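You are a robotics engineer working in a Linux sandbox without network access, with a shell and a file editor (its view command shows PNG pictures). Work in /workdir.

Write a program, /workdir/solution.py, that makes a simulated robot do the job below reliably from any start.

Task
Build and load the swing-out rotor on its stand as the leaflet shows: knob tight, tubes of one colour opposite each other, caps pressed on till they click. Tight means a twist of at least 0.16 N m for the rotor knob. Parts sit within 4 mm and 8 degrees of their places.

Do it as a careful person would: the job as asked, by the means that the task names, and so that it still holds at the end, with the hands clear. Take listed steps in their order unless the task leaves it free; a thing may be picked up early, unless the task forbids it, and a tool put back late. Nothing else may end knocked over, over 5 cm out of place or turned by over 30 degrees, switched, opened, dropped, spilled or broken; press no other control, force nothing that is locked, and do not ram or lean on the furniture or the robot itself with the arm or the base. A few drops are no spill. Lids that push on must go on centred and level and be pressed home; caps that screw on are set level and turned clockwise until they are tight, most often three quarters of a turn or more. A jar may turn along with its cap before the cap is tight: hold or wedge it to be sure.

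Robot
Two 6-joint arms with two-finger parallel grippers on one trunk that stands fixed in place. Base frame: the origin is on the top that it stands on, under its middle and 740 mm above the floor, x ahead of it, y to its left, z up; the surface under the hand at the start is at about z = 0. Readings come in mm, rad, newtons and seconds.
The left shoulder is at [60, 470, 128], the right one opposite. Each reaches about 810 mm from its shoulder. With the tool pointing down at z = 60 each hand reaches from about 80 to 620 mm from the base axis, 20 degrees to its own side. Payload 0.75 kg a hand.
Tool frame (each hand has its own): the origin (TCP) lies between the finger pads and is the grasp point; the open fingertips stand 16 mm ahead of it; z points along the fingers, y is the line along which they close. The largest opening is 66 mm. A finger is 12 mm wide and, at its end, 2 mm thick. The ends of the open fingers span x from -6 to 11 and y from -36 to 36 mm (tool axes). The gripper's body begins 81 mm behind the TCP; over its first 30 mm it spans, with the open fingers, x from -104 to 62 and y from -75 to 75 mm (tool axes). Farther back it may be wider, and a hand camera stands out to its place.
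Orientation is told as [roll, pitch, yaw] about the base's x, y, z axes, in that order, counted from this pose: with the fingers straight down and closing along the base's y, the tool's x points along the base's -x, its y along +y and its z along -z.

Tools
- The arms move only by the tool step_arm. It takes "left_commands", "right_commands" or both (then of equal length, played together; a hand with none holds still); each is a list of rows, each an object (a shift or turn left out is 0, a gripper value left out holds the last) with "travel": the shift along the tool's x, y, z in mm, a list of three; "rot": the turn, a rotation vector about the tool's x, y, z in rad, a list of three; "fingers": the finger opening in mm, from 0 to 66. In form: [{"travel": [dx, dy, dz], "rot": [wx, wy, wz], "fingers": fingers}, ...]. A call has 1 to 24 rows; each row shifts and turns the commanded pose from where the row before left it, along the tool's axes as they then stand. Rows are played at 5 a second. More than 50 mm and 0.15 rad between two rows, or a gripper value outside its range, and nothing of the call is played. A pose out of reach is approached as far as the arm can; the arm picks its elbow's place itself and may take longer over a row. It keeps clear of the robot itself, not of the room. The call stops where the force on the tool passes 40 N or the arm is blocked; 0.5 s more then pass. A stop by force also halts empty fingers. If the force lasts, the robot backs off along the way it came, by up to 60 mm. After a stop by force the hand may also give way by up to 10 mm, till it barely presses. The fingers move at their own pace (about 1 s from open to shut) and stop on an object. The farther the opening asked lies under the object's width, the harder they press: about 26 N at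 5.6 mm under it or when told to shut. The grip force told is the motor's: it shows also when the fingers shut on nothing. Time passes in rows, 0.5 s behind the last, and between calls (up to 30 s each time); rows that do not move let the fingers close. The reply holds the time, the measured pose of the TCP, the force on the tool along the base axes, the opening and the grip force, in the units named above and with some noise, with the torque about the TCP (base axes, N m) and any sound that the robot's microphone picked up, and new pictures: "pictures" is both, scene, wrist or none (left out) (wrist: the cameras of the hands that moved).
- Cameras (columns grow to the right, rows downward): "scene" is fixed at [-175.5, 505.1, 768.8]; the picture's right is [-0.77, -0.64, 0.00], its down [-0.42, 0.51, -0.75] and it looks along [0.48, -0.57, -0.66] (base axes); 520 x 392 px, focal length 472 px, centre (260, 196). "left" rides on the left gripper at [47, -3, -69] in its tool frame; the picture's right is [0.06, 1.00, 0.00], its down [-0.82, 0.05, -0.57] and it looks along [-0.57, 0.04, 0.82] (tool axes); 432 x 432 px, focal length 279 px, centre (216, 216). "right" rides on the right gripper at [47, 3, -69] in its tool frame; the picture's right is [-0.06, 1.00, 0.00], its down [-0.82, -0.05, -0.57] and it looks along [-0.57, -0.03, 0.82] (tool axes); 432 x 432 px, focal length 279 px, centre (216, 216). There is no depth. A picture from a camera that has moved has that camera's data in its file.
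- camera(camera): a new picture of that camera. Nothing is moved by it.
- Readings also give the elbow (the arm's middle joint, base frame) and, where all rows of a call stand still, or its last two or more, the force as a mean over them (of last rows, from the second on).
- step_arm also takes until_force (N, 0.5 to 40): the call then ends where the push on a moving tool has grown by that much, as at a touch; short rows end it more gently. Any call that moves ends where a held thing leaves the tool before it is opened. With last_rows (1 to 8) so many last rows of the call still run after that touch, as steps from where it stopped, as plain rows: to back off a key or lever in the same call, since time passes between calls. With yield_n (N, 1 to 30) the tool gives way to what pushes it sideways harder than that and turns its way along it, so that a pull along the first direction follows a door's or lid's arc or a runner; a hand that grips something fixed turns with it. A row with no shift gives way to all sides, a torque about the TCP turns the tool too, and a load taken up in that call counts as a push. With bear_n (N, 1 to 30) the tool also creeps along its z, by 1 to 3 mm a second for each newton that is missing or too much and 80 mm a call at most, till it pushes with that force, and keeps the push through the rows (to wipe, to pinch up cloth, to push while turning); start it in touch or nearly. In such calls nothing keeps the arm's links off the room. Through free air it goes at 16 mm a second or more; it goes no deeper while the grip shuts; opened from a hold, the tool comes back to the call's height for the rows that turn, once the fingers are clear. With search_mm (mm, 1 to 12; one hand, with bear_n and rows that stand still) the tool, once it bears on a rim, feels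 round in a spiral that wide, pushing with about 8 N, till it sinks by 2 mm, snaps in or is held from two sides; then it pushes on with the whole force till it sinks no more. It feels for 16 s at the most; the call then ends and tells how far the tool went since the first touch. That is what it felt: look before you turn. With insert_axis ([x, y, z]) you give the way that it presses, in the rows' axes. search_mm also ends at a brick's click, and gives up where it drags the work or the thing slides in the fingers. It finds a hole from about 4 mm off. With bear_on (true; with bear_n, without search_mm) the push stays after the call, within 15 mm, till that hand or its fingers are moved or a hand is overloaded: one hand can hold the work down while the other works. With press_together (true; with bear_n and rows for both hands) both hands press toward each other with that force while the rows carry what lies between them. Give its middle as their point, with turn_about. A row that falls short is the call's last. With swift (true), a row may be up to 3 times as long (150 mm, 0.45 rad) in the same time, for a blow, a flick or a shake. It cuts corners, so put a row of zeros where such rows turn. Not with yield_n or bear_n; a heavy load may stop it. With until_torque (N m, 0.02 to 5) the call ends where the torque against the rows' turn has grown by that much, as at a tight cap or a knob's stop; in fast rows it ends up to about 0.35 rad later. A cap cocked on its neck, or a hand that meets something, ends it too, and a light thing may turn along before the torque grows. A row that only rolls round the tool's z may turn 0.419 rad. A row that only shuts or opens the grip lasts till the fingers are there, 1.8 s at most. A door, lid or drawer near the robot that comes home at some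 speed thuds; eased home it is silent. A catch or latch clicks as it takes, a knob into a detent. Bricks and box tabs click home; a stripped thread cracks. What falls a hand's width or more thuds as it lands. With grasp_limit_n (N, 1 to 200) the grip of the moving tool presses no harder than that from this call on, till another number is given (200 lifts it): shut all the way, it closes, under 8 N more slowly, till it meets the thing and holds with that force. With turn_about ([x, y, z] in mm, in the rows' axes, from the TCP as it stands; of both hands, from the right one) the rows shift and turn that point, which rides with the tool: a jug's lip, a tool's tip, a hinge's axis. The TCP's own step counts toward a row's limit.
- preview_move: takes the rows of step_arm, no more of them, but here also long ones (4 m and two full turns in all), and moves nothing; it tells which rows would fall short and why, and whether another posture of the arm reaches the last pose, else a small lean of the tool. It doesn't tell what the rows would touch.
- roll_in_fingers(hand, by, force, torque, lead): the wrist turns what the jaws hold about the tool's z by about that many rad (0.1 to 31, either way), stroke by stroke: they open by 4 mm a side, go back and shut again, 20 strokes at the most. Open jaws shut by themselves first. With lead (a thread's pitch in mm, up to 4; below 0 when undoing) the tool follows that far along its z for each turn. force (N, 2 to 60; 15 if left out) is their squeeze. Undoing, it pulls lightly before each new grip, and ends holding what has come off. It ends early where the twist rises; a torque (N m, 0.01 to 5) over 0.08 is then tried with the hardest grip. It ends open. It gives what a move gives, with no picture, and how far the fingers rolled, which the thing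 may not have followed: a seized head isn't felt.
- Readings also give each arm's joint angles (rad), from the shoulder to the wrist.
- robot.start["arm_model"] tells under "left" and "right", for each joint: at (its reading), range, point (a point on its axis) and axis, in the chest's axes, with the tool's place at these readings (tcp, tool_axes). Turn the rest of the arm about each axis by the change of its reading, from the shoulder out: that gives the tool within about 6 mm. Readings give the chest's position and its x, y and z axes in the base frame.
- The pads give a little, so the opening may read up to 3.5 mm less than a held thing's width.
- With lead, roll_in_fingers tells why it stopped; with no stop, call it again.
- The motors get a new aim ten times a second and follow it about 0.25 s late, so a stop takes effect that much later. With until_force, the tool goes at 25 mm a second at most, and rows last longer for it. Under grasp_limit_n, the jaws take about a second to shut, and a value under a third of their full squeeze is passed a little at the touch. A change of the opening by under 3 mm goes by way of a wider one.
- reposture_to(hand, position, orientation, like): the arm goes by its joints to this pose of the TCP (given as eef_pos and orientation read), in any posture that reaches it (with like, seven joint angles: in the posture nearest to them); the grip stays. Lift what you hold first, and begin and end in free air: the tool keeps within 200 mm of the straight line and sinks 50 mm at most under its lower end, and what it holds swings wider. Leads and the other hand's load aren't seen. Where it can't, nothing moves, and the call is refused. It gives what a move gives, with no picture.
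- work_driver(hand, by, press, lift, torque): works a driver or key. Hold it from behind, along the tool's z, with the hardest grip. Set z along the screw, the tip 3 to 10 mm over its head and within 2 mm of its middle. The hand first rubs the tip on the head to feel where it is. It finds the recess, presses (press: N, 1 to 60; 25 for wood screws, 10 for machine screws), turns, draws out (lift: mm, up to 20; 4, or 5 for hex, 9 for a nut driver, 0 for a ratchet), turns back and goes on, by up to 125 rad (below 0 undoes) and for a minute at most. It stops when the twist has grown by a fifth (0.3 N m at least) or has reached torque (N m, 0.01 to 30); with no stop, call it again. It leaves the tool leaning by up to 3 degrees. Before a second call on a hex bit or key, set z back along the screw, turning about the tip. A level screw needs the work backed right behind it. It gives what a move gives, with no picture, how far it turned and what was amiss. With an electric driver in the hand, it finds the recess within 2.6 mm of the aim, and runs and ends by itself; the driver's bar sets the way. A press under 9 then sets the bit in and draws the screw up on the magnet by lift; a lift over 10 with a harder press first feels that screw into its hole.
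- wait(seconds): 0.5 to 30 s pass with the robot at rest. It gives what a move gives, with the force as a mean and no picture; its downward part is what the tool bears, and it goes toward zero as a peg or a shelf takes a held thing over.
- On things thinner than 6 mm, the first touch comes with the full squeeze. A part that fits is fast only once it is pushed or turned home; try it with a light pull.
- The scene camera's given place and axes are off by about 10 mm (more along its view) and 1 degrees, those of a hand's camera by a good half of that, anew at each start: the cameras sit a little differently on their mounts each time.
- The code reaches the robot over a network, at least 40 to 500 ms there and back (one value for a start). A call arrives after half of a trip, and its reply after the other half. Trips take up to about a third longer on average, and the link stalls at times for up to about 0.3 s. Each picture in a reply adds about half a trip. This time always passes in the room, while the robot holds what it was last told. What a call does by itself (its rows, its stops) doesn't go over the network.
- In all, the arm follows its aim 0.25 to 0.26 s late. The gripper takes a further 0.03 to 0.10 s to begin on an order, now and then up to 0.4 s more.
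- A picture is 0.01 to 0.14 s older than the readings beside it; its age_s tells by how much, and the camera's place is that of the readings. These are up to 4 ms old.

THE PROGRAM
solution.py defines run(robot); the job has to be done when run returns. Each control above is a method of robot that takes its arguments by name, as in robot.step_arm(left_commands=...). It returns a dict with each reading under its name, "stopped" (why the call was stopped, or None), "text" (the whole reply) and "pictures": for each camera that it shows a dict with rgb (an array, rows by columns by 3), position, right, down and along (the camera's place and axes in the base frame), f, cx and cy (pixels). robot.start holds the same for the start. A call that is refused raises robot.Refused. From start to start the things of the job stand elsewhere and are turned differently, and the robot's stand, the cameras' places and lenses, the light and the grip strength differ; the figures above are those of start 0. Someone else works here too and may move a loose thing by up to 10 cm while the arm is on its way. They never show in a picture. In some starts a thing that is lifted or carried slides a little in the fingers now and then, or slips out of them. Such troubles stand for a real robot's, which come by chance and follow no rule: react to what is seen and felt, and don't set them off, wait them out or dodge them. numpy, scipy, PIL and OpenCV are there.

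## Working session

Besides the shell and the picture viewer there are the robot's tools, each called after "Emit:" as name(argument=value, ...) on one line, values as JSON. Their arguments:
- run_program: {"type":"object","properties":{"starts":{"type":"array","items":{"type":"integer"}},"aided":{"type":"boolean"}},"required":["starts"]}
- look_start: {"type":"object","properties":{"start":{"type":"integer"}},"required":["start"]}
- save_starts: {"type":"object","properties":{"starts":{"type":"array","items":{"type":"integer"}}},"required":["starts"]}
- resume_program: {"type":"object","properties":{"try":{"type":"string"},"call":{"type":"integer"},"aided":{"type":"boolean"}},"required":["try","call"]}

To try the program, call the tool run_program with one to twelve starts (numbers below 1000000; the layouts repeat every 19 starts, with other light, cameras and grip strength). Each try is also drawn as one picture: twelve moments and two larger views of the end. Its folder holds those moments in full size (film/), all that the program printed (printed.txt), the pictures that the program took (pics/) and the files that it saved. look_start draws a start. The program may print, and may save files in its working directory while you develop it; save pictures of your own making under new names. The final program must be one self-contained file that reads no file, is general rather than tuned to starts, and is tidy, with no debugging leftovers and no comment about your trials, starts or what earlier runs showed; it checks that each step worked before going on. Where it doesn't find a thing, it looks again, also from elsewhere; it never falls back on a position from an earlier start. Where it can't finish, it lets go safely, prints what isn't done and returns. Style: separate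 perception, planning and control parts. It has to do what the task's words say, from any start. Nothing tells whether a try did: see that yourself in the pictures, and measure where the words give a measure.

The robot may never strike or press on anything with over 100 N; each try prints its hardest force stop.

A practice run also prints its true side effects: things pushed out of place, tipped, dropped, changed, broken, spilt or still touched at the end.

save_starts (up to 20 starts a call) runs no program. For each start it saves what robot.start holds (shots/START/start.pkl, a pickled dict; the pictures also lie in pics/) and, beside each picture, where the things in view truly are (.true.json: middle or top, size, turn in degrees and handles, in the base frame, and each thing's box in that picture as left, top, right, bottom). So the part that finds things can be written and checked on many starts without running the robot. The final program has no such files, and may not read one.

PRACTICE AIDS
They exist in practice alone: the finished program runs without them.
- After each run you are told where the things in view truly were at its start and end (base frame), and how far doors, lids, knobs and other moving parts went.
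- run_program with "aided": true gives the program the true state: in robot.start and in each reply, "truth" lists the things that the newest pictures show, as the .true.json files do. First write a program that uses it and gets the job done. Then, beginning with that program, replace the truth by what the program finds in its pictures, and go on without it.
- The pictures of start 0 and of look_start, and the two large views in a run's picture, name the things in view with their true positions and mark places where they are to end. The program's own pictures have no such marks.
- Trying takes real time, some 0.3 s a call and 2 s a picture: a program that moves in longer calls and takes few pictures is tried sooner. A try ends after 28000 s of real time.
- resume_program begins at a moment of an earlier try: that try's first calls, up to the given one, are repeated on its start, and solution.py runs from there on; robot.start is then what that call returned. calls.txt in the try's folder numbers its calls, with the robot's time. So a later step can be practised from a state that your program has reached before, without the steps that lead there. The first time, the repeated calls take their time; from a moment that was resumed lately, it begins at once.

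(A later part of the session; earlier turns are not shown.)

View /workdir/v/m.jpg

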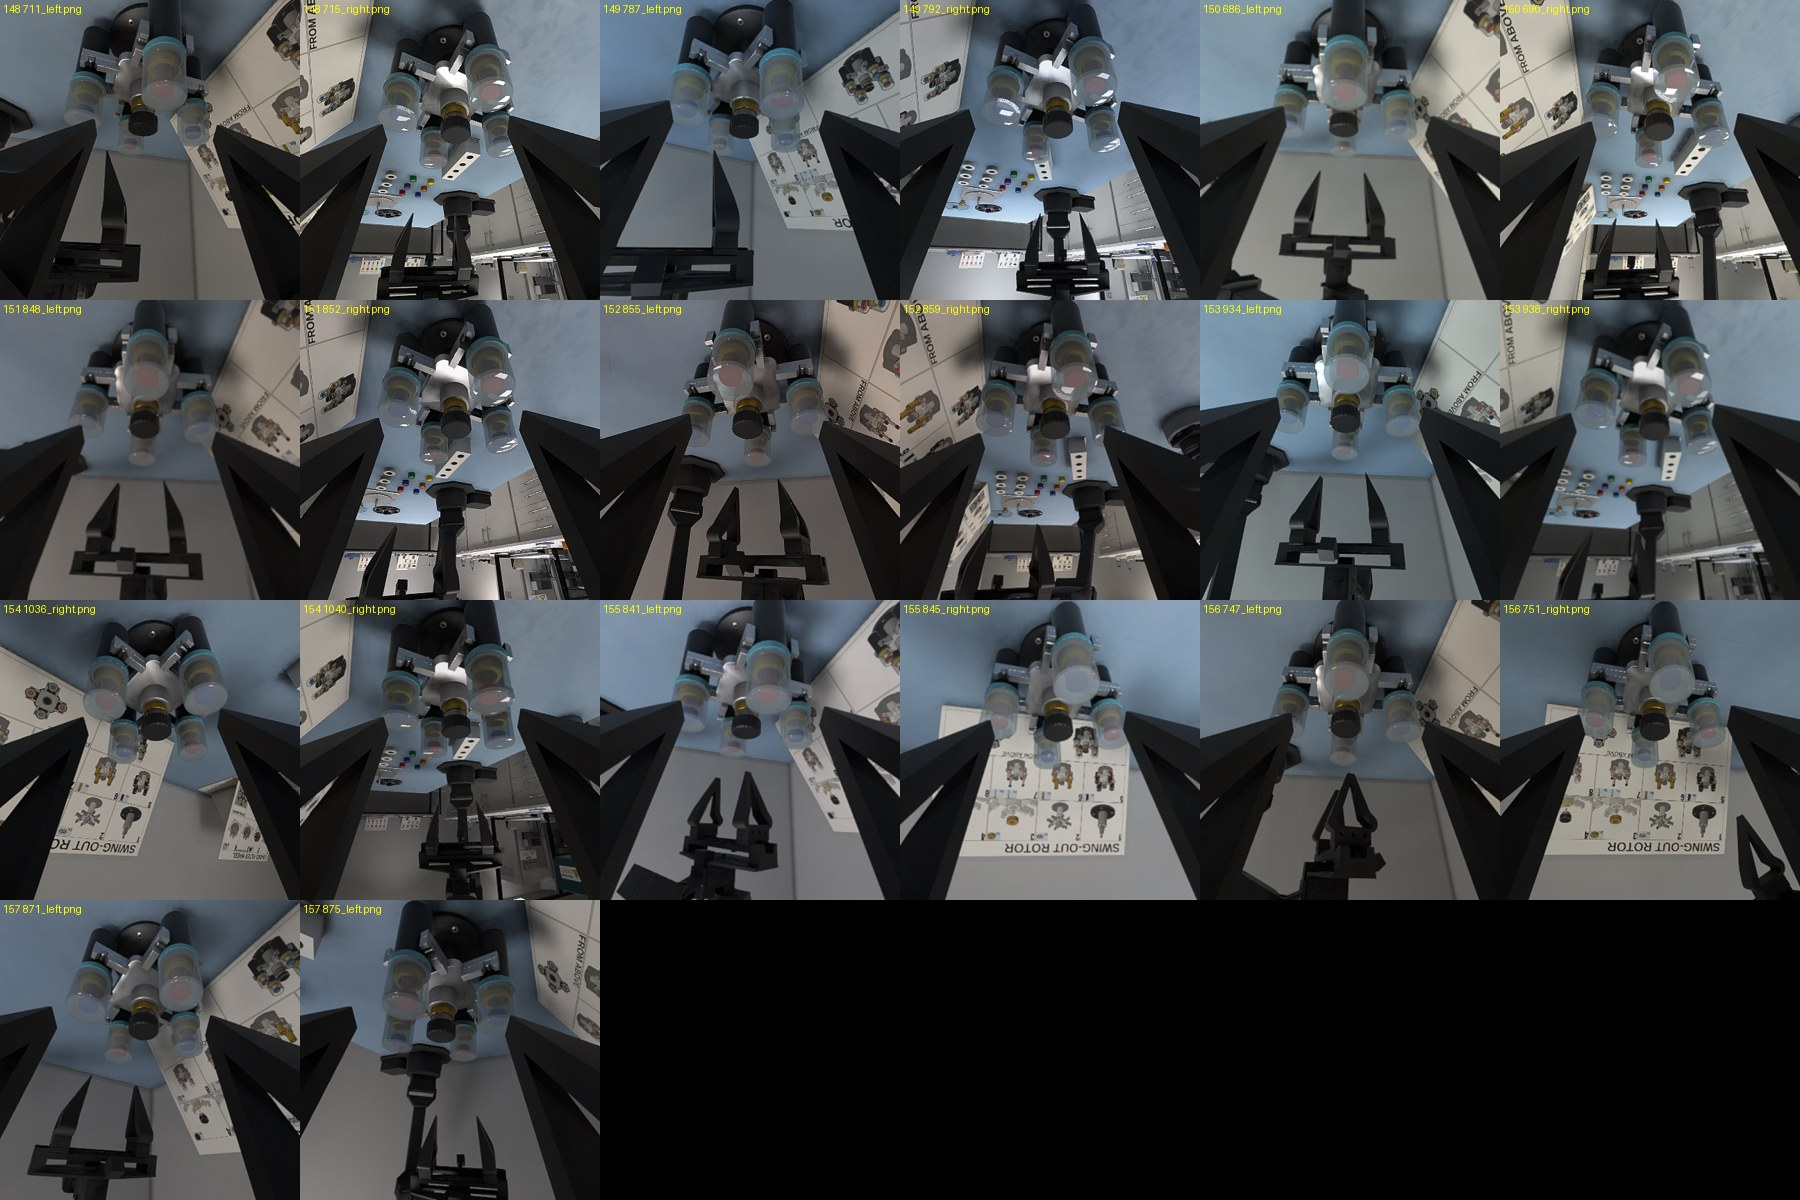

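Emit:
run_program(starts=[158,159,160,161,162,163,164,165,166,167], aided=false)

```text
start 158: the program ran to its end; ended at 1476 s after 753 calls; force stops 0; side effects: none; picture: runs/033_start158/film.png
truly, at the start (base frame, mm): rotor middle [406.0, 133.0, 19.0], turned 92.0 degrees; brass collar middle [384.0, -398.0, 6.0], turned -62.0 degrees; rotor bucket middle [142.0, -136.0, 45.0], turned 50.0 degrees; tube adapter middle [211.0, -552.0, 50.0], turned -6.0 degrees; red sample tube middle [216.0, 147.0, 65.0], turned -128.0 degrees; rotor bucket middle [372.0, -61.0, 45.0], turned -134.0 degrees; tube adapter middle [162.0, -224.0, 50.0], turned 107.0 degrees; blue sample tube middle [165.0, 81.0, 65.0], turned -128.0 degrees; rotor bucket middle [423.0, -219.0, 45.0], turned -96.0 degrees; tube adapter middle [305.0, -27.0, 50.0], turned -7.0 degrees; red sample tube middle [191.0, 114.0, 65.0], turned -128.0 degrees; rotor bucket middle [249.0, -207.0, 45.0], turned 172.0 degrees; tube adapter middle [370.0, -472.0, 50.0], turned -137.0 degrees; blue sample tube middle [139.0, 48.0, 65.0], turned -128.0 degrees; rotor knob middle [451.0, -321.0, 14.0], turned -173.0 degrees; bucket cap middle [610.0, -402.0, 28.0], turned -75.0 degrees
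truly, at the end (base frame, mm): rotor middle [397.0, -140.0, 95.0], turned 0.0 degrees; brass collar middle [397.0, -140.0, 120.0], turned 122.0 degrees; rotor bucket middle [468.0, -139.0, 65.0], turned 179.0 degrees; tube adapter middle [325.0, -142.0, 74.0], turned 115.0 degrees; red sample tube middle [397.0, -69.0, 90.0], turned -96.0 degrees; rotor bucket middle [325.0, -141.0, 65.0], turned 179.0 degrees; tube adapter middle [396.0, -68.0, 74.0], turned 33.0 degrees; blue sample tube middle [469.0, -139.0, 90.0], turned 164.0 degrees; rotor bucket middle [396.0, -68.0, 65.0], turned -90.0 degrees; tube adapter middle [469.0, -139.0, 74.0], turned -131.0 degrees; red sample tube middle [397.0, -213.0, 90.0], turned 142.0 degrees; rotor bucket middle [398.0, -212.0, 65.0], turned -90.0 degrees; tube adapter middle [398.0, -212.0, 74.0], turned 131.0 degrees; blue sample tube middle [324.0, -142.0, 90.0], turned -85.0 degrees; rotor knob middle [397.0, -140.0, 140.0], turned -66.0 degrees; bucket cap middle [468.0, -139.0, 130.0], turned -124.0 degrees
Trouble: the fingers missed the collar
The rotor is built and loaded.

start 159: the program ran to its end; ended at 1466 s after 706 calls; force stops 0; side effects: none; picture: runs/033_start159/film.png
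truly, at the start (base frame, mm): rotor middle [431.0, 236.0, 19.0], turned 95.0 degrees; brass collar middle [334.0, -6.0, 6.0], turned 40.0 degrees; rotor bucket middle [142.0, -167.0, 45.0], turned -123.0 degrees; tube adapter middle [224.0, -232.0, 50.0], turned 33.0 degrees; red sample tube middle [208.0, 242.0, 65.0], turned -60.0 degrees; rotor bucket middle [217.0, 42.0, 45.0], turned -34.0 degrees; tube adapter middle [395.0, -244.0, 50.0], turned -138.0 degrees; blue sample tube middle [250.0, 169.0, 65.0], turned -60.0 degrees; rotor bucket middle [271.0, -99.0, 45.0], turned -74.0 degrees; tube adapter middle [350.0, -164.0, 50.0], turned -28.0 degrees; red sample tube middle [229.0, 206.0, 65.0], turned -60.0 degrees; rotor bucket middle [232.0, -169.0, 45.0], turned 97.0 degrees; tube adapter middle [318.0, -321.0, 50.0], turned 163.0 degrees; blue sample tube middle [271.0, 133.0, 65.0], turned -60.0 degrees; rotor knob middle [407.0, 25.0, 14.0], turned 123.0 degrees; bucket cap middle [291.0, -463.0, 28.0], turned 21.0 degrees
truly, at the end (base frame, mm): rotor middle [347.0, -90.0, 95.0], turned -180.0 degrees; brass collar middle [347.0, -90.0, 120.0], turned -129.0 degrees; rotor bucket middle [348.0, -162.0, 65.0], turned 90.0 degrees; tube adapter middle [347.0, -19.0, 74.0], turned -71.0 degrees; red sample tube middle [349.0, -163.0, 90.0], turned -120.0 degrees; rotor bucket middle [419.0, -89.0, 65.0], turned 0.0 degrees; tube adapter middle [348.0, -162.0, 74.0], turned 14.0 degrees; blue sample tube middle [275.0, -89.0, 90.0], turned -163.0 degrees; rotor bucket middle [346.0, -18.0, 65.0], turned 91.0 degrees; tube adapter middle [275.0, -89.0, 74.0], turned -7.0 degrees; red sample tube middle [347.0, -19.0, 90.0], turned -132.0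 degrees; rotor bucket middle [275.0, -89.0, 65.0], turned -179.0 degrees; tube adapter middle [419.0, -90.0, 74.0], turned 62.0 degrees; blue sample tube middle [419.0, -90.0, 90.0], turned -73.0 degrees; rotor knob middle [347.0, -90.0, 140.0], turned 20.0 degrees; bucket cap middle [275.0, -89.0, 130.0], turned -157.0 degrees
The rotor is built and loaded.

start 160: the program ran to its end; ended at 1568 s after 763 calls; force stops 0; side effects: none; picture: runs/033_start160/film.png
truly, at the start (base frame, mm): rotor middle [289.0, 91.0, 19.0], turned 84.0 degrees; brass collar middle [226.0, -40.0, 6.0], turned -3.0 degrees; rotor bucket middle [374.0, -89.0, 45.0], turned -108.0 degrees; tube adapter middle [242.0, -288.0, 50.0], turned 25.0 degrees; red sample tube middle [48.0, 194.0, 65.0], turned -55.0 degrees; rotor bucket middle [115.0, -24.0, 45.0], turned 96.0 degrees; tube adapter middle [236.0, -409.0, 50.0], turned -151.0 degrees; blue sample tube middle [96.0, 125.0, 65.0], turned -55.0 degrees; rotor bucket middle [120.0, -267.0, 45.0], turned -129.0 degrees; tube adapter middle [218.0, -201.0, 50.0], turned 13.0 degrees; red sample tube middle [72.0, 160.0, 65.0], turned -55.0 degrees; rotor bucket middle [329.0, -299.0, 45.0], turned 31.0 degrees; tube adapter middle [230.0, -487.0, 50.0], turned -125.0 degrees; blue sample tube middle [120.0, 91.0, 65.0], turned -55.0 degrees; bucket cap middle [478.0, -347.0, 28.0], turned 156.0 degrees; bucket cap middle [340.0, -379.0, 28.0], turned 76.0 degrees
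truly, at the end (base frame, mm): rotor middle [297.0, -90.0, 95.0], turned 91.0 degrees; brass collar middle [297.0, -90.0, 120.0], turned 106.0 degrees; rotor bucket middle [226.0, -92.0, 65.0], turned -179.0 degrees; tube adapter middle [296.0, -18.0, 74.0], turned -65.0 degrees; red sample tube middle [296.0, -18.0, 90.0], turned 95.0 degrees; rotor bucket middle [369.0, -89.0, 65.0], turned 180.0 degrees; tube adapter middle [368.0, -89.0, 74.0], turned 102.0 degrees; blue sample tube middle [225.0, -94.0, 90.0], turned -79.0 degrees; rotor bucket middle [296.0, -19.0, 65.0], turned -89.0 degrees; tube adapter middle [226.0, -93.0, 74.0], turned 35.0 degrees; red sample tube middle [296.0, -164.0, 90.0], turned -52.0 degrees; rotor bucket middle [297.0, -162.0, 65.0], turned -90.0 degrees; tube adapter middle [297.0, -163.0, 74.0], turned 124.0 degrees; blue sample tube middle [368.0, -90.0, 90.0], turned -98.0 degrees; rotor knob middle [297.0, -90.0, 140.0], turned -138.0 degrees; bucket cap middle [296.0, -19.0, 130.0], turned 111.0 degrees
Trouble: the collar slipped out of the fingers
The rotor is built and loaded.

start 161: the program ran to its end; ended at 1237 s after 652 calls; force stops 0; side effects: none; picture: runs/033_start161/film.png
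truly, at the start (base frame, mm): rotor middle [372.0, 141.0, 19.0], turned -5.0 degrees; brass collar middle [246.0, -101.0, 6.0], turned -109.0 degrees; rotor bucket middle [544.0, -528.0, 45.0], turned -70.0 degrees; tube adapter middle [267.0, -515.0, 50.0], turned -10.0 degrees; red sample tube middle [191.0, 116.0, 65.0], turned -114.0 degrees; rotor bucket middle [339.0, -28.0, 45.0], turned 31.0 degrees; tube adapter middle [68.0, -291.0, 50.0], turned -19.0 degrees; blue sample tube middle [157.0, 39.0, 65.0], turned -114.0 degrees; rotor bucket middle [335.0, -198.0, 45.0], turned 22.0 degrees; tube adapter middle [175.0, -354.0, 14.0], turned 104.0 degrees; red sample tube middle [174.0, 78.0, 65.0], turned -114.0 degrees; rotor bucket middle [371.0, -367.0, 45.0], turned -96.0 degrees; tube adapter middle [182.0, -413.0, 50.0], turned -144.0 degrees; blue sample tube middle [140.0, 1.0, 65.0], turned -114.0 degrees; rotor knob middle [454.0, -67.0, 14.0], turned -106.0 degrees; bucket cap middle [416.0, -536.0, 28.0], turned 56.0 degrees
truly, at the end (base frame, mm): rotor middle [397.0, -140.0, 95.0], turned -89.0 degrees; brass collar middle [397.0, -140.0, 120.0], turned -34.0 degrees; rotor bucket middle [325.0, -141.0, 65.0], turned 1.0 degrees; tube adapter middle [325.0, -141.0, 74.0], turned 168.0 degrees; red sample tube middle [394.0, -70.0, 90.0], turned -144.0 degrees; rotor bucket middle [396.0, -213.0, 65.0], turned 90.0 degrees; tube adapter middle [395.0, -69.0, 74.0], turned -166.0 degrees; blue sample tube middle [467.0, -140.0, 90.0], turned -131.0 degrees; rotor bucket middle [468.0, -139.0, 65.0], turned -179.0 degrees; tube adapter middle [468.0, -139.0, 74.0], turned 121.0 degrees; red sample tube middle [395.0, -214.0, 90.0],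 turned -147.0 degrees; rotor bucket middle [395.0, -69.0, 65.0], turned 91.0 degrees; tube adapter middle [396.0, -213.0, 74.0], turned 140.0 degrees; blue sample tube middle [324.0, -142.0, 90.0], turned -127.0 degrees; rotor knob middle [397.0, -140.0, 140.0], turned -9.0 degrees; bucket cap middle [325.0, -141.0, 130.0], turned -168.0 degrees
The rotor is built and loaded.

start 162: the program ran to its end; ended at 1573 s after 666 calls; force stops 0; side effects: none; picture: runs/033_start162/film.png
truly, at the start (base frame, mm): rotor middle [414.0, 173.0, 19.0], turned -88.0 degrees; brass collar middle [308.0, -6.0, 6.0], turned 4.0 degrees; rotor bucket middle [406.0, -6.0, 45.0], turned -35.0 degrees; tube adapter middle [222.0, -97.0, 50.0], turned 141.0 degrees; red sample tube middle [282.0, 202.0, 65.0], turned -119.0 degrees; rotor bucket middle [448.0, -346.0, 45.0], turned -117.0 degrees; tube adapter middle [231.0, -238.0, 50.0], turned 0.0 degrees; blue sample tube middle [241.0, 129.0, 65.0], turned -119.0 degrees; rotor bucket middle [379.0, -195.0, 45.0], turned -148.0 degrees; tube adapter middle [279.0, -376.0, 50.0], turned -8.0 degrees; red sample tube middle [262.0, 166.0, 65.0], turned -119.0 degrees; rotor bucket middle [441.0, -438.0, 45.0], turned 63.0 degrees; tube adapter middle [292.0, -283.0, 50.0], turned 168.0 degrees; blue sample tube middle [221.0, 93.0, 65.0], turned -119.0 degrees; rotor knob middle [473.0, -254.0, 14.0], turned 166.0 degrees; bucket cap middle [147.0, -281.0, 28.0], turned -73.0 degrees
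truly, at the end (base frame, mm): rotor middle [397.0, -90.0, 95.0], turned -1.0 degrees; brass collar middle [397.0, -90.0, 120.0], turned 112.0 degrees; rotor bucket middle [399.0, -18.0, 65.0], turned 90.0 degrees; tube adapter middle [469.0, -90.0, 74.0], turned 157.0 degrees; red sample tube middle [400.0, -16.0, 90.0], turned 136.0 degrees; rotor bucket middle [397.0, -162.0, 65.0], turned -90.0 degrees; tube adapter middle [325.0, -90.0, 74.0], turned 105.0 degrees; blue sample tube middle [469.0, -90.0, 90.0], turned -134.0 degrees; rotor bucket middle [469.0, -90.0, 65.0], turned -2.0 degrees; tube adapter middle [399.0, -17.0, 74.0], turned 146.0 degrees; red sample tube middle [398.0, -163.0, 90.0], turned 154.0 degrees; rotor bucket middle [325.0, -90.0, 65.0], turned -179.0 degrees; tube adapter middle [397.0, -162.0, 74.0], turned 34.0 degrees; blue sample tube middle [324.0, -91.0, 90.0], turned -133.0 degrees; rotor knob middle [397.0, -90.0, 140.0], turned -68.0 degrees; bucket cap middle [399.0, -18.0, 130.0], turned 19.0 degrees
The rotor is built and loaded.

start 163: the program ran to its end; ended at 1266 s after 638 calls; force stops 0; side effects: none; picture: runs/033_start163/film.png
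truly, at the start (base frame, mm): rotor middle [410.0, 159.0, 19.0], turned -173.0 degrees; brass collar middle [262.0, -56.0, 6.0], turned -100.0 degrees; rotor bucket middle [169.0, -46.0, 45.0], turned 101.0 degrees; tube adapter middle [628.0, -386.0, 50.0], turned -107.0 degrees; red sample tube middle [263.0, 162.0, 65.0], turned -90.0 degrees; rotor bucket middle [329.0, -323.0, 45.0], turned -54.0 degrees; tube adapter middle [405.0, -349.0, 50.0], turned -19.0 degrees; blue sample tube middle [263.0, 78.0, 65.0], turned -90.0 degrees; rotor bucket middle [433.0, -30.0, 45.0], turned -154.0 degrees; tube adapter middle [389.0, -449.0, 50.0], turned 75.0 degrees; red sample tube middle [263.0, 120.0, 65.0], turned -90.0 degrees; rotor bucket middle [428.0, -210.0, 45.0], turned -136.0 degrees; tube adapter middle [209.0, -439.0, 50.0], turned 108.0 degrees; blue sample tube middle [263.0, 36.0, 65.0], turned -90.0 degrees; rotor knob middle [165.0, 61.0, 14.0], turned -60.0 degrees; bucket cap middle [299.0, -244.0, 28.0], turned -9.0 degrees
truly, at the end (base frame, mm): rotor middle [397.0, -140.0, 95.0], turned -90.0 degrees; brass collar middle [397.0, -140.0, 120.0], turned -70.0 degrees; rotor bucket middle [397.0, -68.0, 65.0], turned -89.0 degrees; tube adapter middle [469.0, -139.0, 74.0], turned -146.0 degrees; red sample tube middle [395.0, -214.0, 90.0], turned -180.0 degrees; rotor bucket middle [324.0, -141.0, 65.0], turned 0.0 degrees; tube adapter middle [395.0, -213.0, 74.0], turned 141.0 degrees; blue sample tube middle [468.0, -139.0, 90.0], turned -118.0 degrees; rotor bucket middle [395.0, -212.0, 65.0], turned -90.0 degrees; tube adapter middle [324.0, -141.0, 74.0], turned -176.0 degrees; red sample tube middle [396.0, -68.0, 90.0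], turned -118.0 degrees; rotor bucket middle [469.0, -139.0, 65.0], turned 1.0 degrees; tube adapter middle [396.0, -67.0, 74.0], turned 33.0 degrees; blue sample tube middle [324.0, -142.0, 90.0], turned -100.0 degrees; rotor knob middle [397.0, -140.0, 140.0], turned -27.0 degrees; bucket cap middle [469.0, -139.0, 130.0], turned 54.0 degrees
The rotor is built and loaded.

start 164: the program ran to its end; ended at 1310 s after 673 calls; force stops 0; side effects: none; picture: runs/033_start164/film.png
truly, at the start (base frame, mm): rotor middle [414.0, 132.0, 19.0], turned -92.0 degrees; brass collar middle [137.0, 214.0, 6.0], turned 61.0 degrees; rotor bucket middle [374.0, -27.0, 45.0], turned 120.0 degrees; tube adapter middle [183.0, -57.0, 50.0], turned 108.0 degrees; red sample tube middle [265.0, 176.0, 65.0], turned -84.0 degrees; rotor bucket middle [394.0, -322.0, 45.0], turned 0.0 degrees; tube adapter middle [295.0, -241.0, 50.0], turned -154.0 degrees; blue sample tube middle [274.0, 93.0, 65.0], turned -84.0 degrees; rotor bucket middle [229.0, -455.0, 45.0], turned 168.0 degrees; tube adapter middle [181.0, -540.0, 50.0], turned -21.0 degrees; red sample tube middle [269.0, 135.0, 65.0], turned -84.0 degrees; rotor bucket middle [141.0, -255.0, 45.0], turned 30.0 degrees; tube adapter middle [212.0, -341.0, 50.0], turned -151.0 degrees; blue sample tube middle [279.0, 51.0, 65.0], turned -84.0 degrees; rotor knob middle [288.0, -126.0, 14.0], turned -14.0 degrees; bucket cap middle [356.0, -438.0, 28.0], turned -91.0 degrees
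truly, at the end (base frame, mm): rotor middle [397.0, -140.0, 95.0], turned -179.0 degrees; brass collar middle [397.0, -140.0, 120.0], turned 67.0 degrees; rotor bucket middle [470.0, -137.0, 65.0], turned -179.0 degrees; tube adapter middle [470.0, -137.0, 74.0], turned 34.0 degrees; red sample tube middle [397.0, -67.0, 90.0], turned -140.0 degrees; rotor bucket middle [325.0, -141.0, 65.0], turned 1.0 degrees; tube adapter middle [326.0, -142.0, 74.0], turned -138.0 degrees; blue sample tube middle [469.0, -137.0, 90.0], turned -110.0 degrees; rotor bucket middle [397.0, -212.0, 65.0], turned 91.0 degrees; tube adapter middle [397.0, -68.0, 74.0], turned -169.0 degrees; red sample tube middle [397.0, -210.0, 90.0], turned -112.0 degrees; rotor bucket middle [396.0, -67.0, 65.0], turned 91.0 degrees; tube adapter middle [397.0, -211.0, 74.0], turned 75.0 degrees; blue sample tube middle [326.0, -143.0, 90.0], turned -82.0 degrees; rotor knob middle [397.0, -140.0, 140.0], turned 122.0 degrees; bucket cap middle [397.0, -212.0, 130.0], turned 75.0 degrees
The rotor is built and loaded.

start 165: the program ran to its end; ended at 1542 s after 701 calls; force stops 0; side effects: none; picture: runs/033_start165/film.png
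truly, at the start (base frame, mm): rotor middle [424.0, 33.0, 19.0], turned -92.0 degrees; brass collar middle [386.0, -263.0, 6.0], turned -43.0 degrees; rotor bucket middle [472.0, -231.0, 45.0], turned 93.0 degrees; tube adapter middle [265.0, -298.0, 50.0], turned 29.0 degrees; red sample tube middle [235.0, 109.0, 65.0], turned -80.0 degrees; rotor bucket middle [118.0, -138.0, 45.0], turned 173.0 degrees; tube adapter middle [343.0, -468.0, 50.0], turned -14.0 degrees; blue sample tube middle [250.0, 26.0, 65.0], turned -80.0 degrees; rotor bucket middle [224.0, -481.0, 45.0], turned -124.0 degrees; tube adapter middle [564.0, -546.0, 50.0], turned 114.0 degrees; red sample tube middle [243.0, 68.0, 65.0], turned -80.0 degrees; rotor bucket middle [324.0, -355.0, 45.0], turned -92.0 degrees; tube adapter middle [461.0, -318.0, 50.0], turned 62.0 degrees; blue sample tube middle [257.0, -15.0, 65.0], turned -80.0 degrees; rotor knob middle [288.0, -197.0, 14.0], turned -139.0 degrees; bucket cap middle [345.0, -576.0, 28.0], turned 42.0 degrees
truly, at the end (base frame, mm): rotor middle [397.0, -190.0, 95.0], turned -90.0 degrees; brass collar middle [397.0, -189.0, 120.0], turned -53.0 degrees; rotor bucket middle [397.0, -261.0, 65.0], turned 91.0 degrees; tube adapter middle [469.0, -190.0, 74.0], turned 149.0 degrees; red sample tube middle [396.0, -116.0, 90.0], turned -125.0 degrees; rotor bucket middle [469.0, -190.0, 65.0], turned -1.0 degrees; tube adapter middle [397.0, -261.0, 74.0], turned -103.0 degrees; blue sample tube middle [469.0, -191.0, 90.0], turned -110.0 degrees; rotor bucket middle [325.0, -191.0, 65.0], turned 0.0 degrees; tube adapter middle [325.0, -190.0, 74.0], turned 152.0 degrees; red sample tube middle [397.0, -261.0, 90.0],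 turned -125.0 degrees; rotor bucket middle [397.0, -117.0, 65.0], turned -90.0 degrees; tube adapter middle [396.0, -117.0, 74.0], turned -146.0 degrees; blue sample tube middle [325.0, -191.0, 90.0], turned -87.0 degrees; rotor knob middle [397.0, -190.0, 140.0], turned 82.0 degrees; bucket cap middle [325.0, -191.0, 130.0], turned -29.0 degrees
The rotor is built and loaded.

start 166: the program ran to its end; ended at 2177 s after 996 calls; force stops 0; side effects: none; picture: runs/033_start166/film.png
truly, at the start (base frame, mm): rotor middle [353.0, 148.0, 19.0], turned -85.0 degrees; brass collar middle [290.0, -2.0, 6.0], turned -98.0 degrees; rotor bucket middle [104.0, -96.0, 45.0], turned 143.0 degrees; tube adapter middle [264.0, -77.0, 50.0], turned 7.0 degrees; red sample tube middle [114.0, 176.0, 65.0], turned -57.0 degrees; rotor bucket middle [223.0, -435.0, 45.0], turned 14.0 degrees; tube adapter middle [356.0, -412.0, 50.0], turned -148.0 degrees; blue sample tube middle [160.0, 106.0, 65.0], turned -57.0 degrees; rotor bucket middle [53.0, -290.0, 45.0], turned -51.0 degrees; tube adapter middle [414.0, -131.0, 50.0], turned -37.0 degrees; red sample tube middle [137.0, 141.0, 65.0], turned -57.0 degrees; rotor bucket middle [419.0, -353.0, 45.0], turned -175.0 degrees; tube adapter middle [411.0, -56.0, 50.0], turned 111.0 degrees; blue sample tube middle [183.0, 70.0, 65.0], turned -57.0 degrees; rotor knob middle [273.0, -188.0, 14.0], turned 122.0 degrees; bucket cap middle [353.0, -175.0, 28.0], turned -7.0 degrees
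truly, at the end (base frame, mm): rotor middle [347.0, -90.0, 95.0], turned -179.0 degrees; brass collar middle [347.0, -90.0, 120.0], turned -156.0 degrees; rotor bucket middle [347.0, -162.0, 65.0], turned 91.0 degrees; tube adapter middle [418.0, -91.0, 74.0], turned -175.0 degrees; red sample tube middle [347.0, -18.0, 90.0], turned -116.0 degrees; rotor bucket middle [275.0, -91.0, 65.0], turned -1.0 degrees; tube adapter middle [347.0, -163.0, 74.0], turned 115.0 degrees; blue sample tube middle [418.0, -92.0, 90.0], turned -101.0 degrees; rotor bucket middle [419.0, -90.0, 65.0], turned -179.0 degrees; tube adapter middle [275.0, -92.0, 74.0], turned -36.0 degrees; red sample tube middle [346.0, -164.0, 90.0], turned -101.0 degrees; rotor bucket middle [347.0, -18.0, 65.0], turned 89.0 degrees; tube adapter middle [347.0, -18.0, 74.0], turned 128.0 degrees; blue sample tube middle [275.0, -92.0, 90.0], turned -72.0 degrees; rotor knob middle [347.0, -90.0, 140.0], turned -4.0 degrees; bucket cap middle [275.0, -91.0, 130.0], turned 11.0 degrees
Trouble: the bucket slipped out of the fingers
Trouble: the bucket is not where it was
Trouble: the cap is not where it was
The rotor is built and loaded.

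start 167: the program ran to its end; ended at 1292 s after 658 calls; force stops 0; side effects: none; picture: runs/033_start167/film.png
truly, at the start (base frame, mm): rotor middle [395.0, 153.0, 19.0], turned 3.0 degrees; brass collar middle [165.0, -53.0, 6.0], turned 89.0 degrees; rotor bucket middle [158.0, -159.0, 45.0], turned -147.0 degrees; tube adapter middle [210.0, -268.0, 50.0], turned -31.0 degrees; red sample tube middle [248.0, 174.0, 65.0], turned -87.0 degrees; rotor bucket middle [374.0, -12.0, 45.0], turned -68.0 degrees; tube adapter middle [204.0, -511.0, 50.0], turned -64.0 degrees; blue sample tube middle [252.0, 90.0, 65.0], turned -87.0 degrees; rotor bucket middle [324.0, -117.0, 45.0], turned -157.0 degrees; tube adapter middle [471.0, -306.0, 50.0], turned -119.0 degrees; red sample tube middle [250.0, 132.0, 65.0], turned -87.0 degrees; rotor bucket middle [300.0, -194.0, 45.0], turned -72.0 degrees; tube adapter middle [342.0, -427.0, 50.0], turned -77.0 degrees; blue sample tube middle [254.0, 48.0, 65.0], turned -87.0 degrees; rotor knob middle [287.0, -280.0, 14.0], turned 113.0 degrees; bucket cap middle [253.0, -422.0, 28.0], turned -32.0 degrees
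truly, at the end (base frame, mm): rotor middle [397.0, -140.0, 95.0], turned -89.0 degrees; brass collar middle [397.0, -140.0, 120.0], turned 74.0 degrees; rotor bucket middle [395.0, -67.0, 65.0], turned -89.0 degrees; tube adapter middle [325.0, -140.0, 74.0], turned 74.0 degrees; red sample tube middle [394.0, -66.0, 90.0], turned -145.0 degrees; rotor bucket middle [398.0, -212.0, 65.0], turned 90.0 degrees; tube adapter middle [469.0, -138.0, 74.0], turned -141.0 degrees; blue sample tube middle [469.0, -137.0, 90.0], turned -116.0 degrees; rotor bucket middle [325.0, -140.0, 65.0], turned -178.0 degrees; tube adapter middle [395.0, -67.0, 74.0], turned -100.0 degrees; red sample tube middle [398.0, -212.0, 90.0], turned -117.0 degrees; rotor bucket middle [470.0, -138.0, 65.0], turned 1.0 degrees; tube adapter middle [399.0, -212.0, 74.0], turned -168.0 degrees; blue sample tube middle [325.0, -141.0, 90.0], turned -117.0 degrees; rotor knob middle [397.0, -140.0, 140.0], turned 160.0 degrees; bucket cap middle [470.0, -138.0, 130.0], turned -122.0 degrees
The rotor is built and loaded.
```

```bash
cd /workdir && cat dev/endoff.py && grep -n "def skew" -B2 -A14 solution.py && grep -n "def inspect" -A32 solution.py && grep -n "def carry_to" -A30 solution.py && grep -n "skew" solution.py; ls runs/033_start160 runs/031_start140 | head -30
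```

```text
import pickle,glob,sys,numpy as np
np.set_printoptions(suppress=True,linewidth=200,precision=1)
A=[]
for d in sorted(sum([glob.glob('/workdir/runs/'+p) for p in sys.argv[1:]],[])):
    try: f=open(d+'/log.pkl','rb')
    except: continue
    T=None
    while True:
        try: e=pickle.load(f)
        except Exception: break
        t=e[2].get('truth')
        if t and e[2]['pictures'] and len(t)>=15: T=t
    if not T: continue
    r=[t for t in T if t['name']=='rotor'][0];c=np.array(r['centre'][:2]);O=np.full((4,3,2),np.nan)
    for t in T:
        k={'rotor bucket':0,'tube adapter':1,'red sample tube':2,'blue sample tube':2}.get(t['name'])
        if k is None or t['centre'][2] not in range((65,74,90)[k]-1,(65,74,90)[k]+2): continue
        z=complex(*(t['centre'][:2]-c));q=round(np.angle(z)/(np.pi/2));z*=np.exp(-1j*q*np.pi/2);O[q%4,k]=z.real-72,z.imag
    if np.isnan(O).any(): continue
    A.append(O);print(d[-12:],'yaw',(r['yaw']+45)%90-45,'tang b',O[:,0,1].round().astype(int),'a',O[:,1,1].round().astype(int),'t',O[:,2,1].round().astype(int),'rad t',O[:,2,0].round().astype(int),'max',np.hypot(O[...,0],O[...,1]).max().round(1))
A=np.array(A);print('rms',np.sqrt((A**2).mean((0,1))).round(2).tolist())
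1419-        return [part for part in self.mounted(KNOB, CAP) if not part.fastened]
1420-
1421:    def skew(self, cap):
1422-        """How far a mounted cap stands turned about the stand from the middle of the play that it has."""
1423-        return wrap(bearing(cap.foot - self.stand.foot) - bearing(self.stand.pose[:, 0]), STAND.period)
1424-
1425-    def places(self, step):
1426-        """All places that a step of the leaflet has so far."""
1427-        shapes, carrier, offsets = step
1428-        places = []
1429-        for seat in self.mounted(carrier):
1430-            front = wrap(bearing(self.stand.pose[:, 0]), STAND.period)
1431-            quarter = round((bearing(seat.foot - self.stand.foot) - front) / STAND.period)
1432-            places += [Place(shapes[quarter % len(shapes)], seat, offset) for offset in offsets]
1433-        return places
1434-
1435-    def open_places(self):
1635:    def inspect(self, views):
1636-        """Measures the mounted parts anew; returns those that the views show out of their places."""
1637-        askew = []
1638-        for part in self.mounted(ROTOR, KNOB, BUCKET, CAP):
1639-            self.refit_mounted(part.seat, views)
1640-            fit = self.sighting_at(self.place_of(part), views, self.others(part))
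1641-            if fit.support < FAINT or not sits_right(fit.pose, self.place_of(part)):
1642-                askew.append(part)
1643-            elif part.shape is CAP:
1644-                part.pose = levelled(fit.pose, CAP.height / 2)
1645-        return askew
1646-
1647-
1648-# ======================================================================================
1649-# Planning
1650-# ======================================================================================
1651-
1652-@dataclass
1653-class Handling:
1654-    """How a kind of part is gripped and mounted."""
1655-
1656-    width: float  # between the fingers
1657-    pinches: tuple  # heights on the part at which it is pinched for mounting, the best first
1658-    spare_pinches: tuple  # further heights that do for turning it over on the table
1659-    entry: float  # how far above its place it begins to slide in
1660-    hover: float  # how far above its place it is clear of everything
1661-    most_tilt: float = 60 * DEG
1662-    release: float = 0.0  # how far above its place the fingers must let go of it
1663-    shortfall: float = 5.0  # how much higher than that it may stick and still slide home
1664-    pace: float = 30.0  # how far it is carried in one row
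1665-
1666-
1667-HANDLING = {
2542:    def carry_to(self, arm, pose, pace=10.0, free=True):
2543-        """Moves the held part straight to a pose; returns how far off it ends."""
2544-        arm.glide(pose @ inverse(arm.hold), pace, free)
2545-        return arm.load.foot - pose[:3, 3]
2546-
2547-    def bring_over(self, way):
2548-        """Carries the part over its place and measures both; returns the transfer as it must go on."""
2549-        arm, seat = way.arm, way.place.seat
2550-        if seat and way.part.shape is KNOB:
2551-            wrist = arm.model.chain.solve(way.goal @ inverse(arm.hold))[5]
2552-            way = replace(way, place=way.place.turned(wrist + WRIST_STROKE))
2553-        self.travel_to(arm, shift(z=way.hover) @ way.goal @ inverse(arm.hold))
2554-        views = self.observe_load(arm)
2555-        if seat:
2556-            self.scene.refit_mounted(seat, views)
2557-        if norm(difference(inverse(arm.hold), way.grasp)[3:]) > 7 * DEG:
2558-            name, way = way.part.shape.name, None if way.part.shape is KNOB and seat else self.planner.adapted(way)
2559-            if way is None:
2560-                raise NoWay(f"the {name} has turned too far in the fingers")
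2561-            self.stand_by(way)
2562-            self.travel_to(arm, shift(z=way.hover) @ way.goal @ inverse(arm.hold))
2563-            self.observe_load(arm)
2564-        return way
2565-
2566-    def put_down(self, way):
2567-        """Sets the held part on the table, and checks that it stays there."""
2568-        way = self.bring_over(way)
2569-        self.carry_to(way.arm, shift(z=way.hover - 14) @ way.goal)
2570-        self.lower(way.arm, way.goal, [*np.arange(way.hover - 32, 8, -20), -1.5])
2571-        if way.part.foot[2] > way.goal[2, 3] + 14:
2572-            self.carry_to(way.arm, shift(z=way.hover) @ way.goal, free=False)
1421:    def skew(self, cap):
1637:        askew = []
1642:                askew.append(part)
1645:        return askew
1834:        camera_up, askew, upward = np.moveaxis(tools[..., 2, :3], -1, 0)
1835:        costs = 0.5 * (np.arccos(np.clip(-upward, -1, 1)) / (30 * DEG)) ** 2 + 0.15 * (camera_up > 0.1) + 8 * askew**2
1836:        most_askew = 0.15 if lean(pose) < 0.15 else 0.55
1837:        costs[~(wanted & (upward < 0.05) & (np.abs(askew) < most_askew))] = np.inf
2648:        stand, skew = self.scene.stand.pose, self.scene.skew(arm.load)
2649:        if abs(skew) > DEG:
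2650:            self.carry_to(arm, stand @ turn("z", -skew) @ inverse(stand) @ arm.load.pose, 2, free=False)
2745:        self.askew = []  # mounted parts that the last inspection showed out of place
2781:        self.askew = scene.inspect(self.hands.look_at_assembly())
2782:        return first_of(self.second_grip(cap) for cap in scene.mounted(CAP) if abs(scene.skew(cap)) > self.MOST_SKEW)
2829:                + [f"{part.shape.name} does not sit right" for part in self.askew])
runs/031_start140:
calls.txt
film
film.png
log.pkl
pics
printed.txt
s0083_take_ada.jpg
s0092_held_ada.jpg
s0103_take_buc.jpg
s0111_held_buc.jpg
s0122_take_kno.jpg
s0213_take_col.jpg
s0222_held_col.jpg
s0233_take_rot.jpg
s0243_held_rot.jpg
s0253_held_rot.jpg
s0258_done_rot.jpg
s0262_take_col.jpg
s0346_done_col.jpg
s0351_take_col.jpg
s0359_held_col.jpg
s0369_held_col.jpg
s0374_done_col.jpg
s0378_take_kno.jpg
s0387_held_kno.jpg
s0399_take_kno.jpg
s0488_done_kno.jpg
s0494_take_kno.jpg
s0503_held_kno.jpg
```

```bash
cd /workdir && OMP_NUM_THREADS=1 python3 dev/endoff.py '030*'; OMP_NUM_THREADS=1 python3 dev/endoff.py '031*'
```

```text
030_start121 yaw 0.0 tang b [ 1  0 -1  1] a [1 0 0 2] t [ 1 -1 -1  1] rad t [1 0 0 0] max 2.0
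030_start125 yaw 0.0 tang b [ 1 -1 -1  1] a [ 0 -2  0  0] t [-1 -2  1  0] rad t [-1  1 -1 -1] max 2.2
030_start127 yaw 1.0 tang b [ 2  2  2 -1] a [1 2 2 0] t [1 3 2 1] rad t [1 1 1 2] max 3.2
030_start131 yaw 1.0 tang b [3 1 2 2] a [2 0 1 2] t [2 0 1 1] rad t [ 1  1 -2 -1] max 3.0
030_start132 yaw 1.0 tang b [2 1 2 1] a [2 0 1 1] t [2 0 0 0] rad t [ 0 -1 -1  0] max 2.2
030_start133 yaw 1.0 tang b [2 1 0 0] a [1 1 1 0] t [1 2 0 1] rad t [ 1 -1 -1  2] max 2.2
030_start134 yaw 1.0 tang b [0 1 1 2] a [1 1 1 2] t [2 0 1 2] rad t [0 1 0 1] max 2.2
030_start135 yaw 1.0 tang b [0 0 1 0] a [-1  0  0  0] t [-2  0  1  1] rad t [-1  0  0 -1] max 2.2
030_start136 yaw 1.0 tang b [1 2 1 2] a [0 2 2 3] t [0 3 3 4] rad t [-1 -1 -1  0] max 4.0
030_start137 yaw -1.0 tang b [-1 -1 -1 -1] a [ 0  0 -1 -1] t [-1 -1  0 -2] rad t [-1 -1  0  1] max 2.2
rms [[0.45, 1.36], [0.59, 1.25], [0.97, 1.55]]
031_start138 yaw 0.0 tang b [0 1 2 1] a [0 1 2 1] t [-1  2  3  0] rad t [-2  0  1  1] max 3.2
031_start139 yaw 1.0 tang b [ 1  1  0 -1] a [ 0  2  1 -1] t [ 0  2  2 -1] rad t [-1 -2  0  0] max 2.8
031_start140 yaw 0.0 tang b [ 1 -1  0  0] a [ 0 -1 -1  0] t [-1 -1 -2  1] rad t [0 2 0 1] max 2.2
031_start141 yaw 0.0 tang b [0 1 0 0] a [-1  0  0 -1] t [-1  1  1 -2] rad t [-1  1  0  0] max 2.0
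031_start142 yaw 1.0 tang b [3 2 1 1] a [3 2 1 1] t [4 2 2 1] rad t [0 1 0 1] max 4.0
031_start143 yaw 0.0 tang b [ 2  0  2 -1] a [ 2  0  2 -1] t [ 3  0  3 -1] rad t [-1  3  1  0] max 3.2
031_start144 yaw 1.0 tang b [1 1 0 2] a [1 1 0 2] t [ 1  2 -1  2] rad t [1 0 0 2] max 2.8
031_start145 yaw 1.0 tang b [1 0 1 1] a [0 0 1 1] t [-1 -1  1  2] rad t [-1  2  2  1] max 2.2
031_start146 yaw 1.0 tang b [2 0 1 0] a [3 1 2 0] t [3 0 2 1] rad t [-1 -1 -1  0] max 3.2
031_start147 yaw 1.0 tang b [ 2  0 -1  1] a [2 0 0 1] t [ 2 -1 -1  1] rad t [ 0 -1  1  1] max 2.2
rms [[0.47, 1.18], [0.69, 1.29], [1.14, 1.72]]
```

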